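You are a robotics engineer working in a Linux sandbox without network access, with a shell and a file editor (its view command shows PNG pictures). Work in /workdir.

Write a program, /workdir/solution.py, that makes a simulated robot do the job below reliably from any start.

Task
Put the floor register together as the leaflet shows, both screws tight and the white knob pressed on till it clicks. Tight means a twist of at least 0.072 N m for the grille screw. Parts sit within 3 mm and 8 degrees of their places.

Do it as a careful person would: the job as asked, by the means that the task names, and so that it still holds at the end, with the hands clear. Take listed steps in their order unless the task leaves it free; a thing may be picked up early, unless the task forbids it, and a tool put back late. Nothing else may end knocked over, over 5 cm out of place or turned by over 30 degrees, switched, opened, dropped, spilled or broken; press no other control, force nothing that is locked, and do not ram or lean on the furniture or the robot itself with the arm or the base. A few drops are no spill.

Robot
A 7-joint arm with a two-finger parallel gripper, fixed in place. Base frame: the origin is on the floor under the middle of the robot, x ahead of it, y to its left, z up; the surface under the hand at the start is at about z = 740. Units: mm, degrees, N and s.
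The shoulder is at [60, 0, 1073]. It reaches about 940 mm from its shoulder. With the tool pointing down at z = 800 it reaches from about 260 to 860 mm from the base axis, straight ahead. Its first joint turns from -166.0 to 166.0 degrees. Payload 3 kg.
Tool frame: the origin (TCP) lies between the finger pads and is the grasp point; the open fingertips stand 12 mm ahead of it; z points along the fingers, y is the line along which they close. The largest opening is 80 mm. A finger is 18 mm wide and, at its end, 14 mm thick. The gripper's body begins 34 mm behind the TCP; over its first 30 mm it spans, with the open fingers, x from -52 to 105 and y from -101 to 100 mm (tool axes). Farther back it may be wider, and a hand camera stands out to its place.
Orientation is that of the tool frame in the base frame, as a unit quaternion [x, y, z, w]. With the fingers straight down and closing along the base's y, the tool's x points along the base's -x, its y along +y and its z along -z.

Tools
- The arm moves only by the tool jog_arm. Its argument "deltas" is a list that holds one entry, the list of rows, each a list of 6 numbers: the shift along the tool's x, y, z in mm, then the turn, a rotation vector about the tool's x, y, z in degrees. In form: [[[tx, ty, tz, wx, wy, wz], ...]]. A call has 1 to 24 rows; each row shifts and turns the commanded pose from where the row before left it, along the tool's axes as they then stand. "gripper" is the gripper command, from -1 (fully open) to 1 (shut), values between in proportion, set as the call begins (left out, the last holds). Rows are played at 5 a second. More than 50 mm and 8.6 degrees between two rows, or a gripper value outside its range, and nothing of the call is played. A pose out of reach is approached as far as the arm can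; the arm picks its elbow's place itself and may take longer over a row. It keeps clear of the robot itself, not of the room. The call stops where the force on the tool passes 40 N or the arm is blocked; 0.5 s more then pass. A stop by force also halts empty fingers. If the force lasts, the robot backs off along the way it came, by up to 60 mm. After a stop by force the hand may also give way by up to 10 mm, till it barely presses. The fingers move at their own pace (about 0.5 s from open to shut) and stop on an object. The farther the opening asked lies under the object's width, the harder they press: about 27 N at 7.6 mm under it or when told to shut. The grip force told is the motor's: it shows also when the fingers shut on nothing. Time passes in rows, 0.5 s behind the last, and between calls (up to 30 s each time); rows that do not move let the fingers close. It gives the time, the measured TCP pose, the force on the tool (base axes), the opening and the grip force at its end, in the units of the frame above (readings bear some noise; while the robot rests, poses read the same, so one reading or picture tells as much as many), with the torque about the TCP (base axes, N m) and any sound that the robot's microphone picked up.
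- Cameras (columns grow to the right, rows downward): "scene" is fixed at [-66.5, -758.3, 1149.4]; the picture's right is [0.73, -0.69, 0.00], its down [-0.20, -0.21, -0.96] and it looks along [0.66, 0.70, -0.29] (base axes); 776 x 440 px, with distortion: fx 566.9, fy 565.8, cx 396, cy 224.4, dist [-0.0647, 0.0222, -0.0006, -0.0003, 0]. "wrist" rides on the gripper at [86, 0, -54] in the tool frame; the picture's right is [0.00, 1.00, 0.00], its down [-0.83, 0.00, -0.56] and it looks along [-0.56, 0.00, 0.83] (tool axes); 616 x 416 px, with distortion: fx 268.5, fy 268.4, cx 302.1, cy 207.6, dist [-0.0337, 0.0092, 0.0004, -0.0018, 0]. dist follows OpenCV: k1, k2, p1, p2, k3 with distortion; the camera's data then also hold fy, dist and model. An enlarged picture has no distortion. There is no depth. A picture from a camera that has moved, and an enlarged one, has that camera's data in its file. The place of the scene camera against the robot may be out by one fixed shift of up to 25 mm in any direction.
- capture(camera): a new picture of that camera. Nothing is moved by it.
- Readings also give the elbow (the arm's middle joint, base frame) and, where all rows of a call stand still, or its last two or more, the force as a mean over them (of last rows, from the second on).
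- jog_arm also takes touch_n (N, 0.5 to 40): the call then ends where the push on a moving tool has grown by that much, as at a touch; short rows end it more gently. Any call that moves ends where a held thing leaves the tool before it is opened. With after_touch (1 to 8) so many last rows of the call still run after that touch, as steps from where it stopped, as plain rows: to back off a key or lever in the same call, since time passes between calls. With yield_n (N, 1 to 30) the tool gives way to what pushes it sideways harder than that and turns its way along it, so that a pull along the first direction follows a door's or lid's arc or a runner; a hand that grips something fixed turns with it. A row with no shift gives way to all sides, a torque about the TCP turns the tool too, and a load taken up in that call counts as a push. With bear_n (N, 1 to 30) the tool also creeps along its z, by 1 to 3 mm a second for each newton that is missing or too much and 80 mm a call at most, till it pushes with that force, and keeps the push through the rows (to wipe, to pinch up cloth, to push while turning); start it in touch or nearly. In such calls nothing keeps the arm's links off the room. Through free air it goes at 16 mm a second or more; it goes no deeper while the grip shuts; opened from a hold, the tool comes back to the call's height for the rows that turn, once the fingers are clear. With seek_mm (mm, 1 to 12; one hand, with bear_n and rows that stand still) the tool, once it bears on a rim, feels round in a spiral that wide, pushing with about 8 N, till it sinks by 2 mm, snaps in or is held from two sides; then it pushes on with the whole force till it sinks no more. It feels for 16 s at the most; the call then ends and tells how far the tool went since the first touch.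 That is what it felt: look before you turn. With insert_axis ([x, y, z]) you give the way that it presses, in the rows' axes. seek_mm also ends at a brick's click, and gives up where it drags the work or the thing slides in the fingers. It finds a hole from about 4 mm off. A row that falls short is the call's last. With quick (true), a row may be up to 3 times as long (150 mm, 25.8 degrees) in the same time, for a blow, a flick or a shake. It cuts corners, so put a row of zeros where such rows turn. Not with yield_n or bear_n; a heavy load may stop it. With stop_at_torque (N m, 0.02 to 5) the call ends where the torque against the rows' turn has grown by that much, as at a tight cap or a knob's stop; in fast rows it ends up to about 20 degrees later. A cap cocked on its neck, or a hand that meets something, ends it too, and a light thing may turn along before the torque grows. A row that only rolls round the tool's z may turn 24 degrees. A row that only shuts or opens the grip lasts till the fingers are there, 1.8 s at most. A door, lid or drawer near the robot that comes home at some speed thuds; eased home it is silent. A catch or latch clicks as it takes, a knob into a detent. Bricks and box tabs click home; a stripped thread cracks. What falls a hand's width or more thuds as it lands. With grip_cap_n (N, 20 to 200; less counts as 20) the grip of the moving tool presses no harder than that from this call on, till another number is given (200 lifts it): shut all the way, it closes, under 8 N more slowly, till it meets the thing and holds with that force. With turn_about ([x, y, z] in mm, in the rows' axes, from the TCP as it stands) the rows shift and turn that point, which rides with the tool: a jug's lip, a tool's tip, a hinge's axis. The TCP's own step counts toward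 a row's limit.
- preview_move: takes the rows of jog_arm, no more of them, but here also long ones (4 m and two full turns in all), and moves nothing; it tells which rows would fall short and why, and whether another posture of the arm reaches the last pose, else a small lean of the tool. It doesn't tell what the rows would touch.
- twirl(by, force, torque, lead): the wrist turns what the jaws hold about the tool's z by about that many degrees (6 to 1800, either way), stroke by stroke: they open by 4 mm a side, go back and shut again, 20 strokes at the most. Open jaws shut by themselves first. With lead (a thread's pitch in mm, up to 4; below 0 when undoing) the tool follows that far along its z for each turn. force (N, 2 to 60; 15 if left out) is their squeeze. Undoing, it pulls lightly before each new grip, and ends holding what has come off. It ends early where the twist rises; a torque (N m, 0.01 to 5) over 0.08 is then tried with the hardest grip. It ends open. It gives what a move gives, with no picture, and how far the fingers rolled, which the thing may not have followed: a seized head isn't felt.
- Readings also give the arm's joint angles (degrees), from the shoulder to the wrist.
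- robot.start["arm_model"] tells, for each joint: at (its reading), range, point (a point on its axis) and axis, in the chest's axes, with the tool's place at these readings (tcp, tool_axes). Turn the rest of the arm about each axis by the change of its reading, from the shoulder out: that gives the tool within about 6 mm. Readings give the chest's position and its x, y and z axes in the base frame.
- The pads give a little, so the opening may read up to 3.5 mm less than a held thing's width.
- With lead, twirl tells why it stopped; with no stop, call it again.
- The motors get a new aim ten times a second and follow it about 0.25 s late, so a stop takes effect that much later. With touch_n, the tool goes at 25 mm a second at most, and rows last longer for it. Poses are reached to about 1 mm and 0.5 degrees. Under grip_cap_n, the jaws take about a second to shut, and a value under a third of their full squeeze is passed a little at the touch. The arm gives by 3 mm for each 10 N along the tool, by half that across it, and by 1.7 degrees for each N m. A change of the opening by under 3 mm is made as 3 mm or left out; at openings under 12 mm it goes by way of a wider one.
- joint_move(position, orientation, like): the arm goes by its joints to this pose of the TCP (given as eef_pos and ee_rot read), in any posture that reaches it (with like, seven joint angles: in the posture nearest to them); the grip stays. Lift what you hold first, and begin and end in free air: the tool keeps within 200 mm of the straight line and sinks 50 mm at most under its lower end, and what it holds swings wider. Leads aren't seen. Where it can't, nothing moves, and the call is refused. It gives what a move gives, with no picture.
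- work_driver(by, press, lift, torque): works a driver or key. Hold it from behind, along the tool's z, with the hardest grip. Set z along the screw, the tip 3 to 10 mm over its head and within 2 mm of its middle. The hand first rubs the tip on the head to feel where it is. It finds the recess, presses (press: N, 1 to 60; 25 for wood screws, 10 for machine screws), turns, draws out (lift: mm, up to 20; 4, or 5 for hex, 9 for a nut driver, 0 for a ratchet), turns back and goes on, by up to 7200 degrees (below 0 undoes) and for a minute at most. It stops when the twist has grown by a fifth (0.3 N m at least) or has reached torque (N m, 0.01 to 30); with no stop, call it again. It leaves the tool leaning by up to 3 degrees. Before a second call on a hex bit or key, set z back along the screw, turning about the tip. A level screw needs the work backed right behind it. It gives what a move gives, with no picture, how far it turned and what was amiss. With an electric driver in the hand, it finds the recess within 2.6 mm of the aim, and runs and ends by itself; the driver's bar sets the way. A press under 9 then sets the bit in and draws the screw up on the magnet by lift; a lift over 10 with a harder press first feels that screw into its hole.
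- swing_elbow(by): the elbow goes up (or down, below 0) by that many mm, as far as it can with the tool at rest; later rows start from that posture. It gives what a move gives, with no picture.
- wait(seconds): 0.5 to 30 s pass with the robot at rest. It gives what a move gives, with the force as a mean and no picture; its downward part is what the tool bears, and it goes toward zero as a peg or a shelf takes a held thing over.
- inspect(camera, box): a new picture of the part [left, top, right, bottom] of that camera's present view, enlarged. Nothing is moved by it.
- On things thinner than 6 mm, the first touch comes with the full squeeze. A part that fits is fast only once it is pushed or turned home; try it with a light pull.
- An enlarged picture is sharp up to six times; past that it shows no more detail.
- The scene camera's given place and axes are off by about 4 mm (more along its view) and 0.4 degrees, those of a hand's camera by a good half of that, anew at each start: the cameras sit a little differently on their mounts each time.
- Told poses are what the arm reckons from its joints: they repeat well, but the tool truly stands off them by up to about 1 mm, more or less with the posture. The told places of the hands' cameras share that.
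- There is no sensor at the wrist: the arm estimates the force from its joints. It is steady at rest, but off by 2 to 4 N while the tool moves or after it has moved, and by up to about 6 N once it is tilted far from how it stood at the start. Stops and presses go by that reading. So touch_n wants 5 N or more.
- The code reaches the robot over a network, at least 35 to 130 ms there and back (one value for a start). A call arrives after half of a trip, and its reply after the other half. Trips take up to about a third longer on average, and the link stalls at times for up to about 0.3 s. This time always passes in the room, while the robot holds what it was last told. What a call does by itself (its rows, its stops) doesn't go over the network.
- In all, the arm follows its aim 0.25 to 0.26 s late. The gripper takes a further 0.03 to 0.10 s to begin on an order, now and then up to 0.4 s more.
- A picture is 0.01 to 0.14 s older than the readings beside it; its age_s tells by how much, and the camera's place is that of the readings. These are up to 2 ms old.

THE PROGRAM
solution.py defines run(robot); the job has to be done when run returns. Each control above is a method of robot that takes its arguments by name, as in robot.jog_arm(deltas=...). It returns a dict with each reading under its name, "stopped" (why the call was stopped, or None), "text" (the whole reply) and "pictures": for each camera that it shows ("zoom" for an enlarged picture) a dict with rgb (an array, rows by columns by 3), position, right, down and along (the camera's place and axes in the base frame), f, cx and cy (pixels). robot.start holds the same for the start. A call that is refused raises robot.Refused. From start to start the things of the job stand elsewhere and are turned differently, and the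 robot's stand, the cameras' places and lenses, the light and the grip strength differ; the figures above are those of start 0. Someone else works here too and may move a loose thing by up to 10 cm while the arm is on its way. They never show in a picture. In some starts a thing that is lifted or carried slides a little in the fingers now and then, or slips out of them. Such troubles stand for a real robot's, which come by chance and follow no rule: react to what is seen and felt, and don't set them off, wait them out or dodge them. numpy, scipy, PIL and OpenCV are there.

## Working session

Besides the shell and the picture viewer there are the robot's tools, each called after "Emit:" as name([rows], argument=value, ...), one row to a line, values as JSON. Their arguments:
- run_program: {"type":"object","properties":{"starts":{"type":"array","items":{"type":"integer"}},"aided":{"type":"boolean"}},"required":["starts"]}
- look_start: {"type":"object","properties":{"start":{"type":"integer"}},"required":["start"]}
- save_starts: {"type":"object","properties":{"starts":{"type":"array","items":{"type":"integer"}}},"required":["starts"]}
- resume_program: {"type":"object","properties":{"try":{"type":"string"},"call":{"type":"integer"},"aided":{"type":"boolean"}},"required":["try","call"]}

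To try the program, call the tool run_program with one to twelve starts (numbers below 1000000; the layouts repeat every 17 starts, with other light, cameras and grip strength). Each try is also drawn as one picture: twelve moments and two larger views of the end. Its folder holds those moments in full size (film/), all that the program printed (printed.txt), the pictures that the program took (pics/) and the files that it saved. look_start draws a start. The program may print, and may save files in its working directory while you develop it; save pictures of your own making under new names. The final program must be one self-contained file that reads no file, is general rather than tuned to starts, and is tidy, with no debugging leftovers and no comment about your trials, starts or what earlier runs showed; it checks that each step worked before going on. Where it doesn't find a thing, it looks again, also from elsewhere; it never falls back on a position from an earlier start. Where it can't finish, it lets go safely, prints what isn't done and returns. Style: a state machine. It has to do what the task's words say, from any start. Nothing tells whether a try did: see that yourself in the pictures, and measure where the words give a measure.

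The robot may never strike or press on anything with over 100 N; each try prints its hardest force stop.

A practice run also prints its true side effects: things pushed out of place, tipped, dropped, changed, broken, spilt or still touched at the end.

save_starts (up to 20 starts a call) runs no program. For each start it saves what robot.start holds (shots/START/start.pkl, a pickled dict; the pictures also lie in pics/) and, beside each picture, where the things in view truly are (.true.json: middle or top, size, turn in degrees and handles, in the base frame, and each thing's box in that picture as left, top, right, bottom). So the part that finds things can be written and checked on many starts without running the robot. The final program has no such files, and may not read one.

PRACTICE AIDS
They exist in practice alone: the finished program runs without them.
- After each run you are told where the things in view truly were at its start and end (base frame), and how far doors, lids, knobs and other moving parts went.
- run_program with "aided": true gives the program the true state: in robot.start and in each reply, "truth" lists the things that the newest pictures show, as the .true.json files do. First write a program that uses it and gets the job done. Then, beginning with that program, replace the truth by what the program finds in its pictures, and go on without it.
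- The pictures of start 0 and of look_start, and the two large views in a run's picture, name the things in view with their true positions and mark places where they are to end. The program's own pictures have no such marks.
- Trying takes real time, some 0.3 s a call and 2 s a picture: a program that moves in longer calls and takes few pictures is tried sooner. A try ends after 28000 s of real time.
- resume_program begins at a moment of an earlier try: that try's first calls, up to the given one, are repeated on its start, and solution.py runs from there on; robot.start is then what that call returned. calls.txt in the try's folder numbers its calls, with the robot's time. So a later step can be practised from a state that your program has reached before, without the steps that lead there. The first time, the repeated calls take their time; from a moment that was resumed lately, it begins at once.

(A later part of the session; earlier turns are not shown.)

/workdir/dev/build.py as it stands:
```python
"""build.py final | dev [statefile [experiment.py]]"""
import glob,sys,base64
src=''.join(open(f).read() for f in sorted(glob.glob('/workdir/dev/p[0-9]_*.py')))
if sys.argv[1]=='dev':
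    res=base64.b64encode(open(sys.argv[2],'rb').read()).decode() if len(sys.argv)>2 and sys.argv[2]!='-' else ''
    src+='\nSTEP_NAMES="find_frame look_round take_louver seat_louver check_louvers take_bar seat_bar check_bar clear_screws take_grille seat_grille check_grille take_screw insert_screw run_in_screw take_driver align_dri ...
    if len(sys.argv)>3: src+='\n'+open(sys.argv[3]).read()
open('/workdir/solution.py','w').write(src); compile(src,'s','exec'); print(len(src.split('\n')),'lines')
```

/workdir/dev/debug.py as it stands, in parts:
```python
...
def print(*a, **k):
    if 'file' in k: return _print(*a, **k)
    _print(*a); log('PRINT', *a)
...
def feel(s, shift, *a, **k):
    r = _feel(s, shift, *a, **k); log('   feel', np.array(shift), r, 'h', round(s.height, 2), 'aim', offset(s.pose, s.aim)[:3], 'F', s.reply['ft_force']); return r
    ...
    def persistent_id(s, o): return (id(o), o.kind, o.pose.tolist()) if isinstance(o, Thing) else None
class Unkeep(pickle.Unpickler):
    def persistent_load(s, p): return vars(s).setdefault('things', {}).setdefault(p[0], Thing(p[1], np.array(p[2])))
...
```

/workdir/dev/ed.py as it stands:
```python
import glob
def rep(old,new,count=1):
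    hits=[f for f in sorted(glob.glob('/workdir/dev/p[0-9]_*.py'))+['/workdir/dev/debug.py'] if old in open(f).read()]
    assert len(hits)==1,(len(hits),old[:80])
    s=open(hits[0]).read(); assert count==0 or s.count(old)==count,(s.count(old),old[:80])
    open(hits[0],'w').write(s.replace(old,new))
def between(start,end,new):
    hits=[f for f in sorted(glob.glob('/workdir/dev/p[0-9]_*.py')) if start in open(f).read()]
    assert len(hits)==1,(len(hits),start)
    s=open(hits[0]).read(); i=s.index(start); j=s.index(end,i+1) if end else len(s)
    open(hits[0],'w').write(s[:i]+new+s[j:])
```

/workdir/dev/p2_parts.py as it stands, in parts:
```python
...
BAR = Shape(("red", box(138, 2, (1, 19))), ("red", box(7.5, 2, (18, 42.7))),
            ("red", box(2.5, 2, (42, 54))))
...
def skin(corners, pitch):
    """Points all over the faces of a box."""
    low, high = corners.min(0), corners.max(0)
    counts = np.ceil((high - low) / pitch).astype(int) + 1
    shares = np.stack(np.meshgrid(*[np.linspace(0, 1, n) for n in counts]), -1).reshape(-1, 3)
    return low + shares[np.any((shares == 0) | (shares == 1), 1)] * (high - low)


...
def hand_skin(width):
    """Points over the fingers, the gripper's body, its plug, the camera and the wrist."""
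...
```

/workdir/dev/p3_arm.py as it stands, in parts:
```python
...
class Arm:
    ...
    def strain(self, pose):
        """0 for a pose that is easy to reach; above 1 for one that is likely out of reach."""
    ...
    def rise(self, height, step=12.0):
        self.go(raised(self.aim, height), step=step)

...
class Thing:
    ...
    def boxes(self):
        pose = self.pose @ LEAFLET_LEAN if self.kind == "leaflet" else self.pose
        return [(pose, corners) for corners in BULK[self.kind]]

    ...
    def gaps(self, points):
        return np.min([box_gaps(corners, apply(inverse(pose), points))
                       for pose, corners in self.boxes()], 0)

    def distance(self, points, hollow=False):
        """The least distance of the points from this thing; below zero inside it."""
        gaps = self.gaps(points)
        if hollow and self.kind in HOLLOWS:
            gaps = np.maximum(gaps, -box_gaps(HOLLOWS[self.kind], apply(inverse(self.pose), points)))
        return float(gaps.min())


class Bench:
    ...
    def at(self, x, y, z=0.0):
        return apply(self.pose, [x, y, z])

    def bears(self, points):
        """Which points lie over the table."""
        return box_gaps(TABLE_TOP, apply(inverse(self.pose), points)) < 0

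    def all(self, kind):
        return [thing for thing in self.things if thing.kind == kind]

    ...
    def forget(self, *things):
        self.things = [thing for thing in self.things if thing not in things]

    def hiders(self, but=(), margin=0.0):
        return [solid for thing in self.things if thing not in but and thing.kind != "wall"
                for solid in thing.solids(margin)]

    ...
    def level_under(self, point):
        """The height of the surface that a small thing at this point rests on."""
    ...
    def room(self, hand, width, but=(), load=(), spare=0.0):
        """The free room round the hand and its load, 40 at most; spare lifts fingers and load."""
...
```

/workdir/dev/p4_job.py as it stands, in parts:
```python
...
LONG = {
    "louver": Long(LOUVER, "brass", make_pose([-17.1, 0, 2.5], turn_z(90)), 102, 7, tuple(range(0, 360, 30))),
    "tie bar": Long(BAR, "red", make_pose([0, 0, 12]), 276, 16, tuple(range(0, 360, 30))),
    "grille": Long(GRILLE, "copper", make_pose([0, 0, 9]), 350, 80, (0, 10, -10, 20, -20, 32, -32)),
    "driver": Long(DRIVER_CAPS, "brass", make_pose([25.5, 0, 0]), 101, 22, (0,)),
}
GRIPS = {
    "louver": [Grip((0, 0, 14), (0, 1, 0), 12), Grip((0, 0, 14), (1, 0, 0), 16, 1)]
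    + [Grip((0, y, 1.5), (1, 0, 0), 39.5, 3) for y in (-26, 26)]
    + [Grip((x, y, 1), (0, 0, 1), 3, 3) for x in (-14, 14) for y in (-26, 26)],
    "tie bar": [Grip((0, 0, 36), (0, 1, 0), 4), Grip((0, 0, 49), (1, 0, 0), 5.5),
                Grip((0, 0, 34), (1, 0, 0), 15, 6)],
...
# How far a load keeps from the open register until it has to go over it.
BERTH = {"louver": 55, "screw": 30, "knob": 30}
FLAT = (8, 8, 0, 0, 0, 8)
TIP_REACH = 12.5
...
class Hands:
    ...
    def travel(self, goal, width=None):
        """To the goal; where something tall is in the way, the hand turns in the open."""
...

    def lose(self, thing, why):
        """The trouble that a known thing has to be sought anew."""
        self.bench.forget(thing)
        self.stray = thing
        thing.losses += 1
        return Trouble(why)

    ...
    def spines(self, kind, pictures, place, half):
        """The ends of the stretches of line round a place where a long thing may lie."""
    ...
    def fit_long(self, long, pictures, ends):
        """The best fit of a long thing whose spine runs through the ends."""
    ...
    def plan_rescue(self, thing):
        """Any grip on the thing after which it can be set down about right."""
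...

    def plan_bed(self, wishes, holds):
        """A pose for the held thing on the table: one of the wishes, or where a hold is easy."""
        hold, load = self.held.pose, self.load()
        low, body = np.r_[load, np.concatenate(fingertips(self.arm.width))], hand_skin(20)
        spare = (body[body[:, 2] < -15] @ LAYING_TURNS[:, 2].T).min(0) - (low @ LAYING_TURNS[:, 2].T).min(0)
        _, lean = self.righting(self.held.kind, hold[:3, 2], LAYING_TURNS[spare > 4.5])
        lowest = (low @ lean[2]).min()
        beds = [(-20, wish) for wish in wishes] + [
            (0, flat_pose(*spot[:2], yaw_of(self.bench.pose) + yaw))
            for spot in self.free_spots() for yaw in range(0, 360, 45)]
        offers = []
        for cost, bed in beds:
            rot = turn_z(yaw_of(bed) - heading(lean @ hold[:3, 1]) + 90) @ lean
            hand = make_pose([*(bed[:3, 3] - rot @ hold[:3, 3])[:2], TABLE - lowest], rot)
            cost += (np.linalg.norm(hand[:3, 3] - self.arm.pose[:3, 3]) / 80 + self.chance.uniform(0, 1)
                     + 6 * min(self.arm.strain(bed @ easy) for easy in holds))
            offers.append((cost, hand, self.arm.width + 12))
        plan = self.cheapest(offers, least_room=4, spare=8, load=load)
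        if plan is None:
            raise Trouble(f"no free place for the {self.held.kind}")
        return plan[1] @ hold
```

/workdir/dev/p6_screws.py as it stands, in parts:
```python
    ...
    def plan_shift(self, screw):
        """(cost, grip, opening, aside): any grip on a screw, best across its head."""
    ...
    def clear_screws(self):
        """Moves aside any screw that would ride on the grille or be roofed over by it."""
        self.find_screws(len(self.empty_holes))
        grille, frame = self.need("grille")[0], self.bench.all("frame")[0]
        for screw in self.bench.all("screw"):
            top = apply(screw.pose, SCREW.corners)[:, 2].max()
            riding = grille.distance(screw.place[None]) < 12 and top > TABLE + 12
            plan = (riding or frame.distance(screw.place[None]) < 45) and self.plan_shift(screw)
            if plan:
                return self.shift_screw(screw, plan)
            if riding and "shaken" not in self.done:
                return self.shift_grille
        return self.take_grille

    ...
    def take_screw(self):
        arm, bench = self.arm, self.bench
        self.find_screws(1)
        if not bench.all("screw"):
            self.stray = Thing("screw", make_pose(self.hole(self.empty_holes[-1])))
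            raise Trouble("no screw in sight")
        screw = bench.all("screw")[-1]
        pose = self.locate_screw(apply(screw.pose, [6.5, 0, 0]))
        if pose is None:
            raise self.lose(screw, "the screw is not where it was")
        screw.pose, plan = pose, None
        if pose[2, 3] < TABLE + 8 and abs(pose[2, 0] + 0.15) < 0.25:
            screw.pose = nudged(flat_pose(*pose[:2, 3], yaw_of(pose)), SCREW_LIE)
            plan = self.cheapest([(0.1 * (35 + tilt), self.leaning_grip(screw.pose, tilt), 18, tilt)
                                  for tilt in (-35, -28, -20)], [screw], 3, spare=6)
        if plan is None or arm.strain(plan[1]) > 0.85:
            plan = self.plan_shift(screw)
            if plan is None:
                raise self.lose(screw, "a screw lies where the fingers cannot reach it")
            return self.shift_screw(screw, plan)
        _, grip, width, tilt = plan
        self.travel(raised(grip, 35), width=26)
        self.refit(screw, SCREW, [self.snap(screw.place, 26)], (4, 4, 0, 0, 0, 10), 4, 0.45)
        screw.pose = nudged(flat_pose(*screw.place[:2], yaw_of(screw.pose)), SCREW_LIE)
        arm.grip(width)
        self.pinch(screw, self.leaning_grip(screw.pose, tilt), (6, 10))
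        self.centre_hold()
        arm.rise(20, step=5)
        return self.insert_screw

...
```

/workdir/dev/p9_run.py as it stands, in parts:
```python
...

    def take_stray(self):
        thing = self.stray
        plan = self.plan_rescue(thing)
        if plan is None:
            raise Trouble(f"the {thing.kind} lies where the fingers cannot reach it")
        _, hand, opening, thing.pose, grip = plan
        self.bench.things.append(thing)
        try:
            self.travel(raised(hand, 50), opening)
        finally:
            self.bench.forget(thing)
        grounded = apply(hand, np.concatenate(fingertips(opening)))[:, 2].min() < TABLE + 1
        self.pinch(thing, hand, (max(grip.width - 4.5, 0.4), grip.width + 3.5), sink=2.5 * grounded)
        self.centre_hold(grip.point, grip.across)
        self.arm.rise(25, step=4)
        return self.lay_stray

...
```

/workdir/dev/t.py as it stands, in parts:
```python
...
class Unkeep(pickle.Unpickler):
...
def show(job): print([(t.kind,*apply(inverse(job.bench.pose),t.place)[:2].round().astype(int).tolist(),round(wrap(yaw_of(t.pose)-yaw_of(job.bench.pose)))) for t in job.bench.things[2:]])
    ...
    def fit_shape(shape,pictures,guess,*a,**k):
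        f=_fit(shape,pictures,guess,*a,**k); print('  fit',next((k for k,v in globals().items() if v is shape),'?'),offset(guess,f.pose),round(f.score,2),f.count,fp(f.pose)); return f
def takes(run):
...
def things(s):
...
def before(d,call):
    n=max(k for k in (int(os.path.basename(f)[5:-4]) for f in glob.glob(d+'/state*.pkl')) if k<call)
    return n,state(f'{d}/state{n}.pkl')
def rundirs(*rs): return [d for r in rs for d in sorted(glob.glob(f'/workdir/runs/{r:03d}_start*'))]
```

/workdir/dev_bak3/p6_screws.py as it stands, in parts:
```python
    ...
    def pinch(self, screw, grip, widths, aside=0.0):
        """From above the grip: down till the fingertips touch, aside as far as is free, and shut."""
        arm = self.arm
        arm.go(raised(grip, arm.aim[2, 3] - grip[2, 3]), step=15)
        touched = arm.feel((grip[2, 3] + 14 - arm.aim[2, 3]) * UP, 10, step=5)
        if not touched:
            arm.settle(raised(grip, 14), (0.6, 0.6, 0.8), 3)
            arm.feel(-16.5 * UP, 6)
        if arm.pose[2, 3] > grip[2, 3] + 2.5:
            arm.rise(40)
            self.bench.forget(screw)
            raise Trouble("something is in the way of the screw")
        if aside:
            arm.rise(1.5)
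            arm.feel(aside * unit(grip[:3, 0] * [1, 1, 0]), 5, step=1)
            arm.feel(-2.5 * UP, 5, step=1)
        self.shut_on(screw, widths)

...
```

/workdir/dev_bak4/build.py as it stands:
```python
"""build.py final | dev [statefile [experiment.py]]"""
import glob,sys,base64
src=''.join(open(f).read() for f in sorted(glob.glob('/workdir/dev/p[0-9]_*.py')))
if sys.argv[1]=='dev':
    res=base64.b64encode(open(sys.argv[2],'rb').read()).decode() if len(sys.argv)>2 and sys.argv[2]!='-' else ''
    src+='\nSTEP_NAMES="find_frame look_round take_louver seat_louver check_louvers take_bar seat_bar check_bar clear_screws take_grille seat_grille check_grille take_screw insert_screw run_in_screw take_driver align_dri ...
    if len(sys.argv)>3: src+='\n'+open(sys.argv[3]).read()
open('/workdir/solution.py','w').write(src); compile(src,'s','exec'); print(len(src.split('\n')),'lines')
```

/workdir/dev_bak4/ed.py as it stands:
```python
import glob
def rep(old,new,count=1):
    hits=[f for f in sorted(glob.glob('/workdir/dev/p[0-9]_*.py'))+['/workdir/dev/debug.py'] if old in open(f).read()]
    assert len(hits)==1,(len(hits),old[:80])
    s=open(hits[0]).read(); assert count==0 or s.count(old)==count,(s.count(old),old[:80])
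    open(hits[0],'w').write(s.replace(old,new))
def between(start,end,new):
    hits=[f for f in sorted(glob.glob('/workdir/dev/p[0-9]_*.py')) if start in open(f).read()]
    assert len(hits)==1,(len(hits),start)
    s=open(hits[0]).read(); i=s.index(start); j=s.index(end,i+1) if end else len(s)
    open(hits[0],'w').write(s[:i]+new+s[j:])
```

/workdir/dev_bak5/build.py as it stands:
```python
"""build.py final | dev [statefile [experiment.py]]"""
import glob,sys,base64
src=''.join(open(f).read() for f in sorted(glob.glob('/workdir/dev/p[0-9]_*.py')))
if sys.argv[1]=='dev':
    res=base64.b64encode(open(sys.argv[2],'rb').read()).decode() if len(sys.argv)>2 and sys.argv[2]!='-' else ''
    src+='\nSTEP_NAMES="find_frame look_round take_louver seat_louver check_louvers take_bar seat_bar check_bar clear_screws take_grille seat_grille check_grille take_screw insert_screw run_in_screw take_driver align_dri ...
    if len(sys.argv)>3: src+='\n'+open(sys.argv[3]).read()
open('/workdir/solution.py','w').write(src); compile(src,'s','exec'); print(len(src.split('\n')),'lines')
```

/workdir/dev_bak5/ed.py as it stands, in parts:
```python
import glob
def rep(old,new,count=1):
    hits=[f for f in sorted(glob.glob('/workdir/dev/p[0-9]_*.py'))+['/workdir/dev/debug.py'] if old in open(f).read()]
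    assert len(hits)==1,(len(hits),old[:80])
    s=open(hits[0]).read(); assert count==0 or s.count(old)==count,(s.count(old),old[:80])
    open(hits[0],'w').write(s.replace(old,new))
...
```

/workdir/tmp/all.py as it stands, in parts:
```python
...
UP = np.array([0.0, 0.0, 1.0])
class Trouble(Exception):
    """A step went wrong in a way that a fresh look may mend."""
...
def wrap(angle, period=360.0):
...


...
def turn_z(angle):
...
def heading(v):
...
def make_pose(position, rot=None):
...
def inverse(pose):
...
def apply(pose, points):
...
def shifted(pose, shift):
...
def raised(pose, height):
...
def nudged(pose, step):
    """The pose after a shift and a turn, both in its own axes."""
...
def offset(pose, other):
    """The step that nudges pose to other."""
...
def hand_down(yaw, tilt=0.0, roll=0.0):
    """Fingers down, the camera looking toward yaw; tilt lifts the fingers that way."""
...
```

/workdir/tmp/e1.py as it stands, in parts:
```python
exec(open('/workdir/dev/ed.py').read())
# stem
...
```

```bash
cd /workdir; cat > tmp/e2.py <<'E'
exec(open('/workdir/dev/ed.py').read())
rep('''            if riding and "shaken" not in self.done:
                return self.shift_grille
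''','''            if riding:
                self.bench.forget(screw, grille)
                self.stray = grille
                return self.take_stray
''')
E
python3 tmp/e2.py; python3 dev/build.py dev; python3 dev/lint.py | grep -v "unused local\|undefined log"
cat > tmp/k.py <<'E'
exec(open('/workdir/dev/t.py').read())
for d in rundirs(46,48):
    T=[p for p in takes(d) if p.step=='take_bar'][:2]
    if len(T)<2: continue
    n,job=before(d,T[0].call); bar=job.bench.all('tie bar')[0]; g=bar.pose
    hid=job.bench.hiders([bar]+job.bench.all('stand')+job.bench.all('louver'))
    f=fit_shape(BAR,[T[0]],g,(8,8,0,3,0,8),8,hid); h=fit_shape(BAR,[T[1]],f.pose,(0,3,0,3,0,2),4,hid)
    print(d[-3:],offset(g,f.pose),round(f.score,2),offset(f.pose,h.pose),round(h.score,2),h.count,'y at grip',round(offset(g,nudged(h.pose,[0,0,37,0,0,0]))[1],2),'foot',round(offset(g,h.pose)[1],2))
d='/workdir/runs/048_start163'; n,job=before(d,80); P=[p for p in takes(d) if n<p.call<=80][-3:]
mid=job.bench.at(-175,-25,19)
for ends in job.spines('louver',P,mid,111):
    f=job.fit_long(LONG['louver'],P,ends); B=inverse(job.bench.pose)@f.pose; print(f.score,B[:3,3],B[:3,0],B[:3,2]); break
th=Thing('louver',f.pose); plan=job.plan_rescue(th); print(plan and (plan[0],plan[2],plan[4],(inverse(job.bench.pose)@plan[1])))
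d='/workdir/runs/048_start164'; n,job=before(d,282)
for s in job.bench.all('screw'): print(s.place, job.plan_shift(s))
E
python3 tmp/k.py
```

```text
2595 lines
used once: []
unknown attrs: {'TONES'}
long lines 7 of 2446
149 [-0.62  0.33  0.    1.    0.   -0.01] 0.75 [ 0.    0.82  0.    1.26 -0.    0.17] 0.9 286 y at grip -0.3 foot 1.15
150 [ 0.8  -0.23  0.   -1.49 -0.   -0.09] 0.81 [-0.    1.31 -0.    2.42  0.    0.04] 0.82 282 y at grip 0.48 foot 1.08
151 [ 0.31 -0.06  0.    0.75  0.    0.01] 0.81 [ 0.   -0.03  0.   -0.37  0.    0.05] 0.82 279 y at grip -0.34 foot -0.09
153 [-2.65  1.15  0.    1.29  0.   -0.02] 0.72 [ 0.    0.6   0.   -1.21 -0.    0.03] 0.79 271 y at grip 1.7 foot 1.75
154 [ 2.03 -1.    0.   -0.77  0.   -0.09] 0.74 [ 0.   -0.37  0.   -0.92 -0.    0.02] 0.78 289 y at grip -0.28 foot -1.37
155 [ 0.94  0.24  0.   -1.1   0.   -0.11] 0.75 [ 0.    0.35  0.   -0.5   0.    0.05] 0.78 287 y at grip 1.63 foot 0.59
156 [-1.33 -0.17  0.    2.24 -0.   -0.75] 0.74 [-0.    0.59 -0.    0.92 -0.    0.16] 0.82 292 y at grip -1.62 foot 0.42
157 [ 0.09 -1.06  0.   -0.87 -0.   -0.07] 0.77 [ 0.   -0.7  -0.   -0.93  0.    0.11] 0.86 290 y at grip -0.6 foot -1.76
159 [-1.56 -0.87  0.   -0.85  0.   -0.01] 0.74 [-0.   -0.34  0.   -1.54 -0.    0.  ] 0.81 291 y at grip 0.33 foot -1.21
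160 [-1.4   1.    0.    0.98  0.   -0.03] 0.76 [ 0.    0.41 -0.    1.24 -0.    0.05] 0.8 295 y at grip -0.03 foot 1.41
161 [ 1.91 -0.9   0.   -0.46  0.   -0.1 ] 0.77 [ 0.   -0.8   0.    1.39 -0.    0.13] 0.8 288 y at grip -2.3 foot -1.69
162 [ 1.15  0.47  0.    0.97 -0.   -0.04] 0.79 [-0.   -0.08  0.    0.11  0.   -0.  ] 0.9 284 y at grip -0.3 foot 0.39
164 [ 2.61 -0.91  0.   -0.02  0.    0.03] 0.71 [ 0.   -0.06 -0.   -0.31  0.    0.17] 0.72 280 y at grip -0.75 foot -0.97
165 [-3.28  0.14  0.   -1.42  0.   -0.06] 0.74 [ 0.    2.26  0.    1.4  -0.    0.01] 0.77 253 y at grip 2.41 foot 2.4
167 [ 2.29 -0.65  0.   -1.1   0.   -0.03] 0.79 [ 0.    1.15  0.    0.28 -0.   -0.08] 0.8 290 y at grip 1.03 foot 0.5
168 [-0.21 -0.3   0.    0.63 -0.   -0.01] 0.79 [-0.   -1.45  0.   -0.58  0.    0.03] 0.86 272 y at grip -1.79 foot -1.76
169 [ 2.54 -0.93  0.   -0.77 -0.   -0.16] 0.75 [ 0.    0.15  0.    2.16  0.   -0.02] 0.85 291 y at grip -1.69 foot -0.78
170 [-2.66  0.78  0.    2.93  0.   -0.19] 0.74 [ 0.   -1.06  0.   -1.62 -0.    0.03] 0.77 289 y at grip -1.13 foot -0.28
171 [ 2.17 -0.97  0.   -1.33 -0.   -0.14] 0.73 [ 0.    0.11  0.    1.47 -0.    0.06] 0.86 288 y at grip -0.94 foot -0.85
172 [-1.07  0.36  0.   -0.91 -0.   -0.13] 0.76 [ 0.    1.92 -0.    1.01 -0.    0.05] 0.77 272 y at grip 2.22 foot 2.28
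0.7657879273511917 [-186.73  -28.43   21.92] [-0.97 -0.25 -0.  ] [-0.03  0.14 -0.99]
None
[ 283.74 -220.32  751.98] (np.float64(6.0443101843854885), array([[   0.89,   -0.45,    0.  ,  282.65],
       [  -0.45,   -0.89,    0.  , -219.77],
       [   0.  ,    0.  ,   -1.  ,  763.5 ],
       [   0.  ,    0.  ,    0.  ,    1.  ]]), np.float64(18.0), 0)
[526.74  -4.01 743.61] (np.float64(0.17706942959723615), array([[ -0.7 ,   0.71,   0.  , 526.74],
       [  0.71,   0.7 ,   0.  ,  -4.01],
       [  0.  ,   0.  ,  -1.  , 752.5 ],
       [  0.  ,   0.  ,   0.  ,   1.  ]]), np.float64(18.0), 0)
```

```bash
cd /workdir; cat > tmp/e3.py <<'E'
exec(open('/workdir/dev/ed.py').read())
rep('''BERTH = {"louver": 55,''','''BERTH = {"louver": 78,''')
rep('''    def plan_bed(self, wishes, holds):''','''    def plan_push(self, thing):
        """(start, shift): a stroke of the shut fingers that moves a part of the thing into the open."""
        bench, offers = self.bench, []
        points = np.concatenate([apply(pose, skin(corners, 18)) for pose, corners in thing.boxes()])
        for point, angle in itertools.product(self.chance.permutation(points)[:40], range(0, 360, 30)):
            ahead, easy = turn_z(angle)[:, 0], heading(point) + 45
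            ends = np.array([point, point + 45 * ahead])
            before, after = np.min([other.gaps(ends) + 30 * (other.kind in GRIPS)
                                    for other in bench.things], 0)
            if after > before + 10 and bench.bears(point + 150 * ahead):
                level = max(point[2] - 8, bench.level_under(point) + 1.5) + TIP_REACH
                offers += [(before - after + self.chance.uniform(0, 10), 67 * ahead, make_pose(
                    [*(point - 22 * ahead)[:2], level], hand_down(easy + wrap(angle + side - easy, 180), tilt)))
                    for side in (0, 90) for tilt in (0, -25)]
        for _, shift, start in sorted(offers, key=lambda offer: offer[0]):
            stroke = [shifted(start, share * shift) for share in (0, 0.33, 0.67, 1)]
            if thing.distance(apply(start, hand_skin(0)), hollow=True) > 2 and all(
                    self.arm.strain(hand) < 1 and bench.room(hand, 0, spare=3) > 2 for hand in stroke):
                return start, shift
        raise Trouble(f"the {thing.kind} lies where the fingers cannot reach it")

    def plan_bed(self, wishes, holds):''')
between('''        if plan is None:
            raise Trouble(f"the {thing.kind} lies where the fingers cannot reach it")
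        _, hand, opening, thing.pose, grip = plan''','''        grounded = ''','''        if plan is None:
            return self.push_stray
        _, hand, opening, thing.pose, grip = plan
        self.reach_over_stray(raised(hand, 50), opening)
''')
rep('''    def take_stray(self):''','''    def reach_over_stray(self, hand, opening):
        self.bench.things.append(self.stray)
        try:
            self.travel(hand, opening)
        finally:
            self.bench.forget(self.stray)

    def push_stray(self):
        start, shift = self.plan_push(self.stray)
        self.reach_over_stray(raised(start, 45), 0)
        if not self.arm.feel(-39 * UP, 8, step=3):
            self.arm.feel(-6 * UP, 8)
            self.arm.feel(shift, 15, step=3)
        self.arm.rise(50, step=6)

    def take_stray(self):''')
rep('''                raise self.lose(screw, "a screw lies where the fingers cannot reach it")
''','''                self.lose(screw, "")
                return self.push_stray
''')
rep('''                self.lose(screw, "")
''','''                self.make_stray(screw)
''')
rep('''                self.bench.forget(screw, grille)
                self.stray = grille
''','''                self.bench.forget(screw)
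                self.make_stray(grille)
''')
rep('''    def lose(self, thing, why):
        """The trouble that a known thing has to be sought anew."""
        self.bench.forget(thing)
        self.stray = thing
''','''    def make_stray(self, thing):
        self.bench.forget(thing)
        self.stray = thing

    def lose(self, thing, why):
        """The trouble that a known thing has to be sought anew."""
        self.make_stray(thing)
''')
E
python3 tmp/e3.py; sed -i 's/find_stray take_stray lay_stray/find_stray take_stray push_stray lay_stray/' dev/build.py
sed -i 's/^class Unkeep(pickle.Unpickler):/class Unkeep(pickle.Unpickler):/' dev/debug.py
cat > tmp/k.py <<'E'
exec(open('/workdir/dev/t.py').read())
d='/workdir/runs/048_start163'; n,job=before(d,80); P=[p for p in takes(d) if n<p.call<=80][-3:]
mid=job.bench.at(-175,-25,19)
for ends in job.spines('louver',P,mid,111):
    f=job.fit_long(LONG['louver'],P,ends); break
th=Thing('louver',f.pose); show(job)
for k in range(3):
    t=time.time(); s,sh=job.plan_push(th); B=inverse(job.bench.pose); print((B@s)[:3,3],(B@s)[:3,2],B[:3,:3]@sh,time.time()-t)
E
python3 tmp/k.py; cat dev/x1.py; ls runs/048_start163/state6*
```

```text
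[('leaflet', 85, 111, 1), ('grille', 14, -146, 1), ('tie bar', 388, 21, 9), ('driver', 317, -124, -31), ('louver', -482, -21, -44), ('louver', -242, -34, 115), ('louver', -227, -142, 7), ('louver', -255, 98, -66), ('louver', -341, -193, -128), ('knob', 352, 207, 0), ('block', 291, -58, 0), ('stand', 388, 21, 9), ('fitted louver', 126, 0, 0)]
def experiment(job):
    arm=job.arm
    def st(n): print(n, arm.pose[:3,3], arm.pose[:3,2], round(hand_yaw(arm.pose)), np.array(arm.reply['joint angles']).round(), arm.reply['elbow'], arm.reply['stopped'], arm.reply['text'][:0])
    st('start'); print(job.robot.start['arm_model']['range']); print(job.robot.start['text'][:600])
    print(arm.do('swing_elbow', by=400)[:300]); st('swing')
    try: arm.rise(100)
    except Trouble as e: print(e)
    st('rise')
    print(arm.do('swing_elbow', by=400)[:200]); st('swing')
    p=make_pose([450,300,1000],hand_down(30))
    print(arm.do('joint_move', position=p[:3,3].tolist(), orientation=Rotation.from_matrix(p[:3,:3]).as_quat().tolist(), like=[35,0,0,120,0,60,0])[:300]); st('jm')
runs/048_start163/state60.pklTraceback (most recent call last):
  File "/workdir/tmp/k.py", line 8, in <module>
    t=time.time(); s,sh=job.plan_push(th); B=inverse(job.bench.pose); print((B@s)[:3,3],(B@s)[:3,2],B[:3,:3]@sh,time.time()-t)
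                        ~~~~~~~~~~~~~^^^^
  File "/workdir/tmp/all.py", line 1505, in plan_push
    raise Trouble(f"the {thing.kind} lies where the fingers cannot reach it")
Trouble: the louver lies where the fingers cannot reach it
```

```bash
cd /workdir; cat >> tmp/k.py <<'E'
E
python3 - <<'E'
exec(open('/workdir/dev/t.py').read())
d='/workdir/runs/048_start163'; n,job=before(d,80); P=[p for p in takes(d) if n<p.call<=80][-3:]
mid=job.bench.at(-175,-25,19)
for ends in job.spines('louver',P,mid,111):
    f=job.fit_long(LONG['louver'],P,ends); break
thing=Thing('louver',f.pose); bench=job.bench; B=inverse(bench.pose)
points = np.concatenate([apply(pose, skin(corners, 18)) for pose, corners in thing.boxes()]); print(len(points))
rows=[]
for point in points[::2]:
  for angle in range(0,360,30):
    ahead, easy = turn_z(angle)[:, 0], heading(point) + 45
    ends = np.array([point, point + 45 * ahead])
    b,a=np.min([other.gaps(ends) + 30 * (other.kind in GRIPS) for other in bench.things], 0)
    if a<b+5: continue
    level = max(point[2] - 8, bench.level_under(point) + 1.5) + TIP_REACH
    for side in (0,90):
        s=make_pose([*(point - 22 * ahead)[:2], level], hand_down(easy + wrap(angle + side - easy, 180)))
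        dd=thing.distance(apply(s,hand_skin(0)),hollow=True)
        if dd>0: print(apply(B,point).round(),(B[:3,:3]@ahead).round(1)[:2],side,round(a-b),round(dd,1),[round(bench.room(shifted(s,k*67*ahead),0,spare=3)) for k in (0,.33,.67,1)])
E
```

```text
76
[-155.  -72.   14.] [-0.9  0.5] 0 10 13.6 [-3, -3, -3, -3]
[-155.  -72.   14.] [-0.9  0.5] 90 10 8.3 [-3, -2, -2, -1]
[-155.  -72.   14.] [-1. -0.] 0 32 13.6 [-3, -3, -3, 0]
[-155.  -72.   14.] [-1. -0.] 90 32 8.2 [-1, -1, -1, -1]
[-155.  -72.   14.] [-0.9 -0.5] 0 36 9.3 [-3, -3, 0, 0]
[-155.  -72.   14.] [-0.9 -0.5] 90 36 5.4 [-3, -3, -3, -3]
[-160.  -74.   14.] [-0.9  0.5] 0 12 9.4 [-2, -2, -3, -3]
[-160.  -74.   14.] [-0.9  0.5] 90 12 4.0 [-2, -2, 0, 0]
[-160.  -74.   14.] [-1. -0.] 0 33 7.9 [-3, -3, -3, 0]
[-160.  -74.   14.] [-1. -0.] 90 33 2.3 [-3, -3, -3, -3]
[-160.  -74.   14.] [-0.9 -0.5] 0 28 3.3 [-3, -2, 0, 0]
[-159.  -56.   17.] [-0.9  0.5] 0 18 2.3 [-3, -2, -1, -1]
[-159.  -56.   17.] [-1. -0.] 0 33 9.5 [-3, -3, -1, 3]
[-159.  -56.   17.] [-1. -0.] 90 33 5.6 [-2, -2, -1, 0]
[-159.  -56.   17.] [-0.9 -0.5] 0 45 9.3 [-3, -3, 2, 2]
[-159.  -56.   17.] [-0.9 -0.5] 90 45 5.4 [-3, -3, -1, -1]
[-165.  -57.   17.] [-1. -0.] 0 33 3.6 [-2, -1, -1, 2]
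[-165.  -57.   17.] [-0.9 -0.5] 0 42 3.3 [-3, -1, 2, 2]
[-163.  -40.   19.] [-1. -0.] 0 25 9.5 [-2, -1, 2, 5]
[-163.  -40.   19.] [-1. -0.] 90 25 5.6 [-2, -2, 2, 2]
[-163.  -40.   19.] [-0.9 -0.5] 0 33 9.3 [-8, -3, 4, 5]
[-163.  -40.   19.] [-0.9 -0.5] 90 33 5.4 [-1, -1, 1, 2]
[-169.  -41.   19.] [-1. -0.] 0 28 3.5 [-3, 0, 2, 5]
[-169.  -41.   19.] [-0.9 -0.5] 0 34 3.3 [-9, -2, 9, 5]
[-167.  -23.   22.] [-1. -0.] 0 29 9.5 [-6, -10, 4, 7]
[-167.  -23.   22.] [-1. -0.] 90 29 5.6 [-2, -2, -2, 4]
[-167.  -23.   22.] [-0.9 -0.5] 0 27 9.3 [-11, -8, 4, 7]
[-167.  -23.   22.] [-0.9 -0.5] 90 27 5.4 [-7, -7, -2, 4]
[-173.  -25.   22.] [-1. -0.] 0 34 3.5 [-10, -10, 5, 7]
[-173.  -25.   22.] [-0.9 -0.5] 0 32 3.3 [-11, -2, 6, 7]
[-172.   -7.   25.] [-1. -0.] 0 45 9.5 [-10, -11, 7, 10]
[-172.   -7.   25.] [-1. -0.] 90 45 5.6 [-10, -11, -5, 7]
[-172.   -7.   25.] [-0.9 -0.5] 0 39 9.3 [-11, -10, 7, 10]
[-172.   -7.   25.] [-0.9 -0.5] 90 39 5.4 [-11, -11, -5, 7]
[-177.   -9.   24.] [-1. -0.] 0 45 3.5 [-11, -6, 9, 9]
[-177.   -9.   24.] [-0.9 -0.5] 0 39 3.3 [-11, -6, 7, 9]
[-176.    9.   27.] [-1. -0.] 0 45 9.5 [-11, -7, 10, 13]
[-176.    9.   27.] [-1. -0.] 90 45 5.6 [-11, -11, -1, 10]
[-176.    9.   27.] [-0.9 -0.5] 0 39 9.3 [-9, -11, 3, 13]
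[-176.    9.   27.] [-0.9 -0.5] 90 39 5.4 [-9, -9, -4, 10]
[-176.    9.   27.] [-0.5 -0.9] 0 25 2.0 [-3, -10, -4, 10]
[-182.    8.   27.] [-1. -0.] 0 45 3.5 [-11, -2, 13, 13]
[-182.    8.   27.] [-0.9 -0.5] 0 39 3.3 [-11, -9, 9, 13]
[-180.   25.   30.] [-1. -0.] 0 40 9.5 [-8, -3, 15, 15]
[-180.   25.   30.] [-1. -0.] 90 40 5.6 [-1, 0, 3, 12]
[-180.   25.   30.] [-0.9 -0.5] 0 33 13.3 [-2, -3, 4, 14]
[-180.   25.   30.] [-0.9 -0.5] 90 33 7.8 [-2, -1, 4, 12]
[-180.   25.   30.] [-0.5 -0.9] 0 16 13.0 [-3, -4, -3, 4]
[-180.   25.   30.] [-0.5 -0.9] 90 16 7.5 [-1, 2, 2, 7]
[-186.   24.   30.] [-1. -0.] 0 42 3.5 [-9, 2, 15, 15]
[-186.   24.   30.] [-0.9 -0.5] 0 36 7.6 [-2, -2, 10, 15]
[-186.   24.   30.] [-0.9 -0.5] 90 36 2.2 [-2, 4, 5, 12]
[-186.   24.   30.] [-0.5 -0.9] 0 19 8.7 [-1, -2, -2, 8]
[-186.   24.   30.] [-0.5 -0.9] 90 19 3.5 [2, 5, 5, 12]
[-161.  -67.   15.] [-0.9  0.5] 0 15 5.6 [-3, -3, -2, -2]
[-161.  -67.   15.] [-0.9  0.5] 90 15 0.5 [-2, -2, -2, -2]
[-161.  -67.   15.] [-1. -0.] 0 34 7.2 [-2, -2, -2, 2]
[-161.  -67.   15.] [-1. -0.] 90 34 1.6 [-2, -2, -2, -2]
[-161.  -67.   15.] [-0.9 -0.5] 0 35 4.3 [-3, -2, 1, 1]
[-161.  -67.   15.] [-0.9 -0.5] 90 35 0.4 [-3, -3, -2, -2]
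[-166.  -50.   18.] [-1. -0.] 0 29 4.5 [-3, 0, 0, 3]
[-166.  -50.   18.] [-1. -0.] 90 29 0.6 [-3, -2, 0, 0]
[-166.  -50.   18.] [-0.9 -0.5] 0 40 4.3 [-3, -1, 4, 3]
[-166.  -50.   18.] [-0.9 -0.5] 90 40 0.4 [-3, -3, 0, 0]
[-170.  -33.   21.] [-1. -0.] 0 32 4.5 [-8, -8, 3, 6]
[-170.  -33.   21.] [-1. -0.] 90 32 0.6 [-1, -1, 3, 3]
[-170.  -33.   21.] [-0.9 -0.5] 0 34 4.3 [-10, -2, 7, 6]
[-170.  -33.   21.] [-0.9 -0.5] 90 34 0.4 [-2, -2, 3, 3]
[-174.  -16.   23.] [-1. -0.] 0 43 4.5 [-11, -8, 6, 8]
[-174.  -16.   23.] [-1. -0.] 90 43 0.6 [-8, -8, -3, 6]
[-174.  -16.   23.] [-0.9 -0.5] 0 38 4.3 [-11, -5, 6, 8]
[-174.  -16.   23.] [-0.9 -0.5] 90 38 0.4 [-11, -11, 0, 3]
[-179.    1.   26.] [-1. -0.] 0 45 4.5 [-11, -5, 11, 11]
[-179.    1.   26.] [-1. -0.] 90 45 0.6 [-10, -10, 2, 8]
[-179.    1.   26.] [-0.9 -0.5] 0 39 4.3 [-11, -8, 8, 11]
[-179.    1.   26.] [-0.9 -0.5] 90 39 0.4 [-11, -11, -3, 7]
[-183.   18.   29.] [-1. -0.] 0 44 4.5 [-11, -1, 14, 14]
[-183.   18.   29.] [-1. -0.] 90 44 0.6 [-6, -6, 6, 11]
[-183.   18.   29.] [-0.9 -0.5] 0 38 7.0 [-6, -8, 7, 14]
[-183.   18.   29.] [-0.9 -0.5] 90 38 1.4 [-3, -1, 1, 11]
[-183.   18.   29.] [-0.5 -0.9] 0 22 5.2 [-1, -6, -3, 11]
[-183.   18.   29.] [-0.5 -0.9] 90 22 0.1 [0, 0, 2, 10]
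[-183.   18.   29.] [ 0. -1.] 0 6 5.5 [3, -6, -9, 2]
[-183.   18.   29.] [ 0. -1.] 90 6 0.3 [-1, -1, -1, -1]
```

```bash
cd /workdir; cat > tmp/e4.py <<'E'
exec(open('/workdir/dev/ed.py').read())
between('''        for point, angle in itertools.product(self.chance.permutation(points)[:40]''','''        raise Trouble(f"the {thing.kind} lies where the fingers cannot reach it")''','''        for point, angle in itertools.product(self.chance.permutation(points)[:100], range(0, 360, 30)):
            ahead = turn_z(angle)[:, 0]
            ends = np.array([point, point + 45 * ahead])
            before, after = np.min([other.gaps(ends) + 30 * (other.kind in GRIPS)
                                    for other in bench.things], 0)
            if after > before + 10 and bench.bears(point + 150 * ahead):
                place = np.r_[(point - 22 * ahead)[:2], max(point[2] - 5, bench.level_under(point) + 1.5)]
                for side, tilt in itertools.product(range(0, 360, 90), (0, -20)):
                    start = nudged(make_pose(place, hand_down(angle + side, tilt)), [0, 0, -TIP_REACH, 0, 0, 0])
                    offers.append((before - after + self.chance.uniform(0, 10), start, 67 * ahead))
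        for _, start, shift in sorted(offers, key=lambda offer: offer[0]):
            stroke = [shifted(start, share * shift) for share in (0, 0.33, 0.67, 1)]
            if (max(map(self.arm.strain, stroke)) < 0.9
                    and thing.distance(apply(start, hand_skin(0)), hollow=True) > 2
                    and all(bench.room(hand, 0, spare=3) > 2 for hand in stroke)):
                return start, shift
''')
E
python3 tmp/e4.py; python3 tmp/k.py; python3 dev/build.py dev runs/048_start163/state60.pkl; grep -n "^6[01]\b\|^59\b" runs/048_start163/calls.txt | cut -c1-120
```

```text
[('leaflet', 85, 111, 1), ('grille', 14, -146, 1), ('tie bar', 388, 21, 9), ('driver', 317, -124, -31), ('louver', -482, -21, -44), ('louver', -242, -34, 115), ('louver', -227, -142, 7), ('louver', -255, 98, -66), ('louver', -341, -193, -128), ('knob', 352, 207, 0), ('block', 291, -58, 0), ('stand', 388, 21, 9), ('fitted louver', 126, 0, 0)]
[-172.96   46.63   36.32] [ 0.3  -0.17 -0.94] [-33.38 -58.09   0.  ] 3.2600090503692627
[-178.77   45.11   36.31] [ 0.3  -0.17 -0.94] [-33.38 -58.09   0.  ] 2.9059135913848877
[-178.77   45.11   36.31] [ 0.3  -0.17 -0.94] [-33.38 -58.09   0.  ] 2.832235097885132
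2632 lines
59:59 107.0 s wait
60:60 109.8 s jog_arm
61:61 111.8 s jog_arm
```

Emit:
resume_program(try="048_start163", call=60)

```text
start 163: the program ran to its end; ended at 3068 s after 1645 calls; force stops 0; side effects: none; picture: runs/049_start163/film.png
truly, at the start (base frame, mm): louver middle [402.0, 327.0, 750.0], turned -83.0 degrees; louver middle [481.0, 446.0, 750.0], turned -88.0 degrees; louver middle [524.0, 583.0, 750.0], turned -133.0 degrees; louver middle [352.0, 441.0, 750.0], turned 143.0 degrees; louver middle [511.0, 342.0, 750.0], turned 25.0 degrees; louver middle [363.0, 583.0, 750.0], turned 64.0 degrees; louver middle [643.0, 354.0, 750.0], turned -156.0 degrees; tie bar middle [566.0, -289.0, 772.0], turned -81.0 degrees; floor grille middle [397.0, 87.0, 745.0], turned -90.0 degrees; grille screw middle [642.0, -244.0, 743.0], turned -99.0 degrees; grille screw middle [658.0, -354.0, 743.0], turned -17.0 degrees; slide knob middle [754.0, -252.0, 749.0], turned -102.0 degrees; register frame middle [545.0, 100.0, 768.0], turned -90.0 degrees; leaflet middle [753.0, 15.0, 873.0], turned -89.0 degrees
truly, at the end (base frame, mm): louver middle [545.0, 183.0, 762.0], turned -90.0 degrees; louver middle [362.0, 308.0, 753.0], turned 72.0 degrees; louver middle [545.0, 225.0, 762.0], turned -90.0 degrees; louver middle [545.0, 99.0, 762.0], turned -90.0 degrees; louver middle [546.0, 57.0, 762.0], turned -90.0 degrees; louver middle [545.0, -27.0, 762.0], turned -90.0 degrees; louver middle [545.0, 141.0, 762.0], turned -90.0 degrees; tie bar middle [566.0, -289.0, 772.0], turned -81.0 degrees; floor grille middle [395.0, 86.0, 745.0], turned -89.0 degrees; grille screw middle [642.0, -244.0, 743.0], turned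 -99.0 degrees; grille screw middle [658.0, -354.0, 743.0], turned -17.0 degrees; slide knob middle [754.0, -252.0, 749.0], turned -102.0 degrees; slotted block middle [566.0, -289.0, 749.0], turned -81.0 degrees; screw block middle [490.0, -190.0, 749.0], turned -90.0 degrees; cross screwdriver middle [380.0, -284.0, 755.0], turned -121.0 degrees; leaflet middle [753.0, 15.0, 873.0], turned -89.0 degrees
take_stray: something is in the way of the louver
seat_louver: the arm stopped: stopped in row 7: the held thing left the tool; the commanded pose is now the measured one
take_louver: the louver is not where it was
take_stray: something is in the way of the louver
find_stray: the louver is nowhere in sight
take_louver: no louver in sight
take_stray: the fingers missed the louver
find_stray: the louver is nowhere in sight
take_louver: no louver in sight
find_stray: the louver is nowhere in sight
take_louver: no louver in sight
find_stray: the louver is nowhere in sight
take_louver: no louver in sight
find_stray: the louver is nowhere in sight
take_louver: no louver in sight
find_stray: the louver is nowhere in sight
take_louver: no louver in sight
undone ['1 louvers', 'the tie bar', 'the grille', 'the knob', '2 screws to put in', 'the louver to find or put in its place']
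calls 1705 pics 489 sim 3068s real 2154s cpu 288s
```

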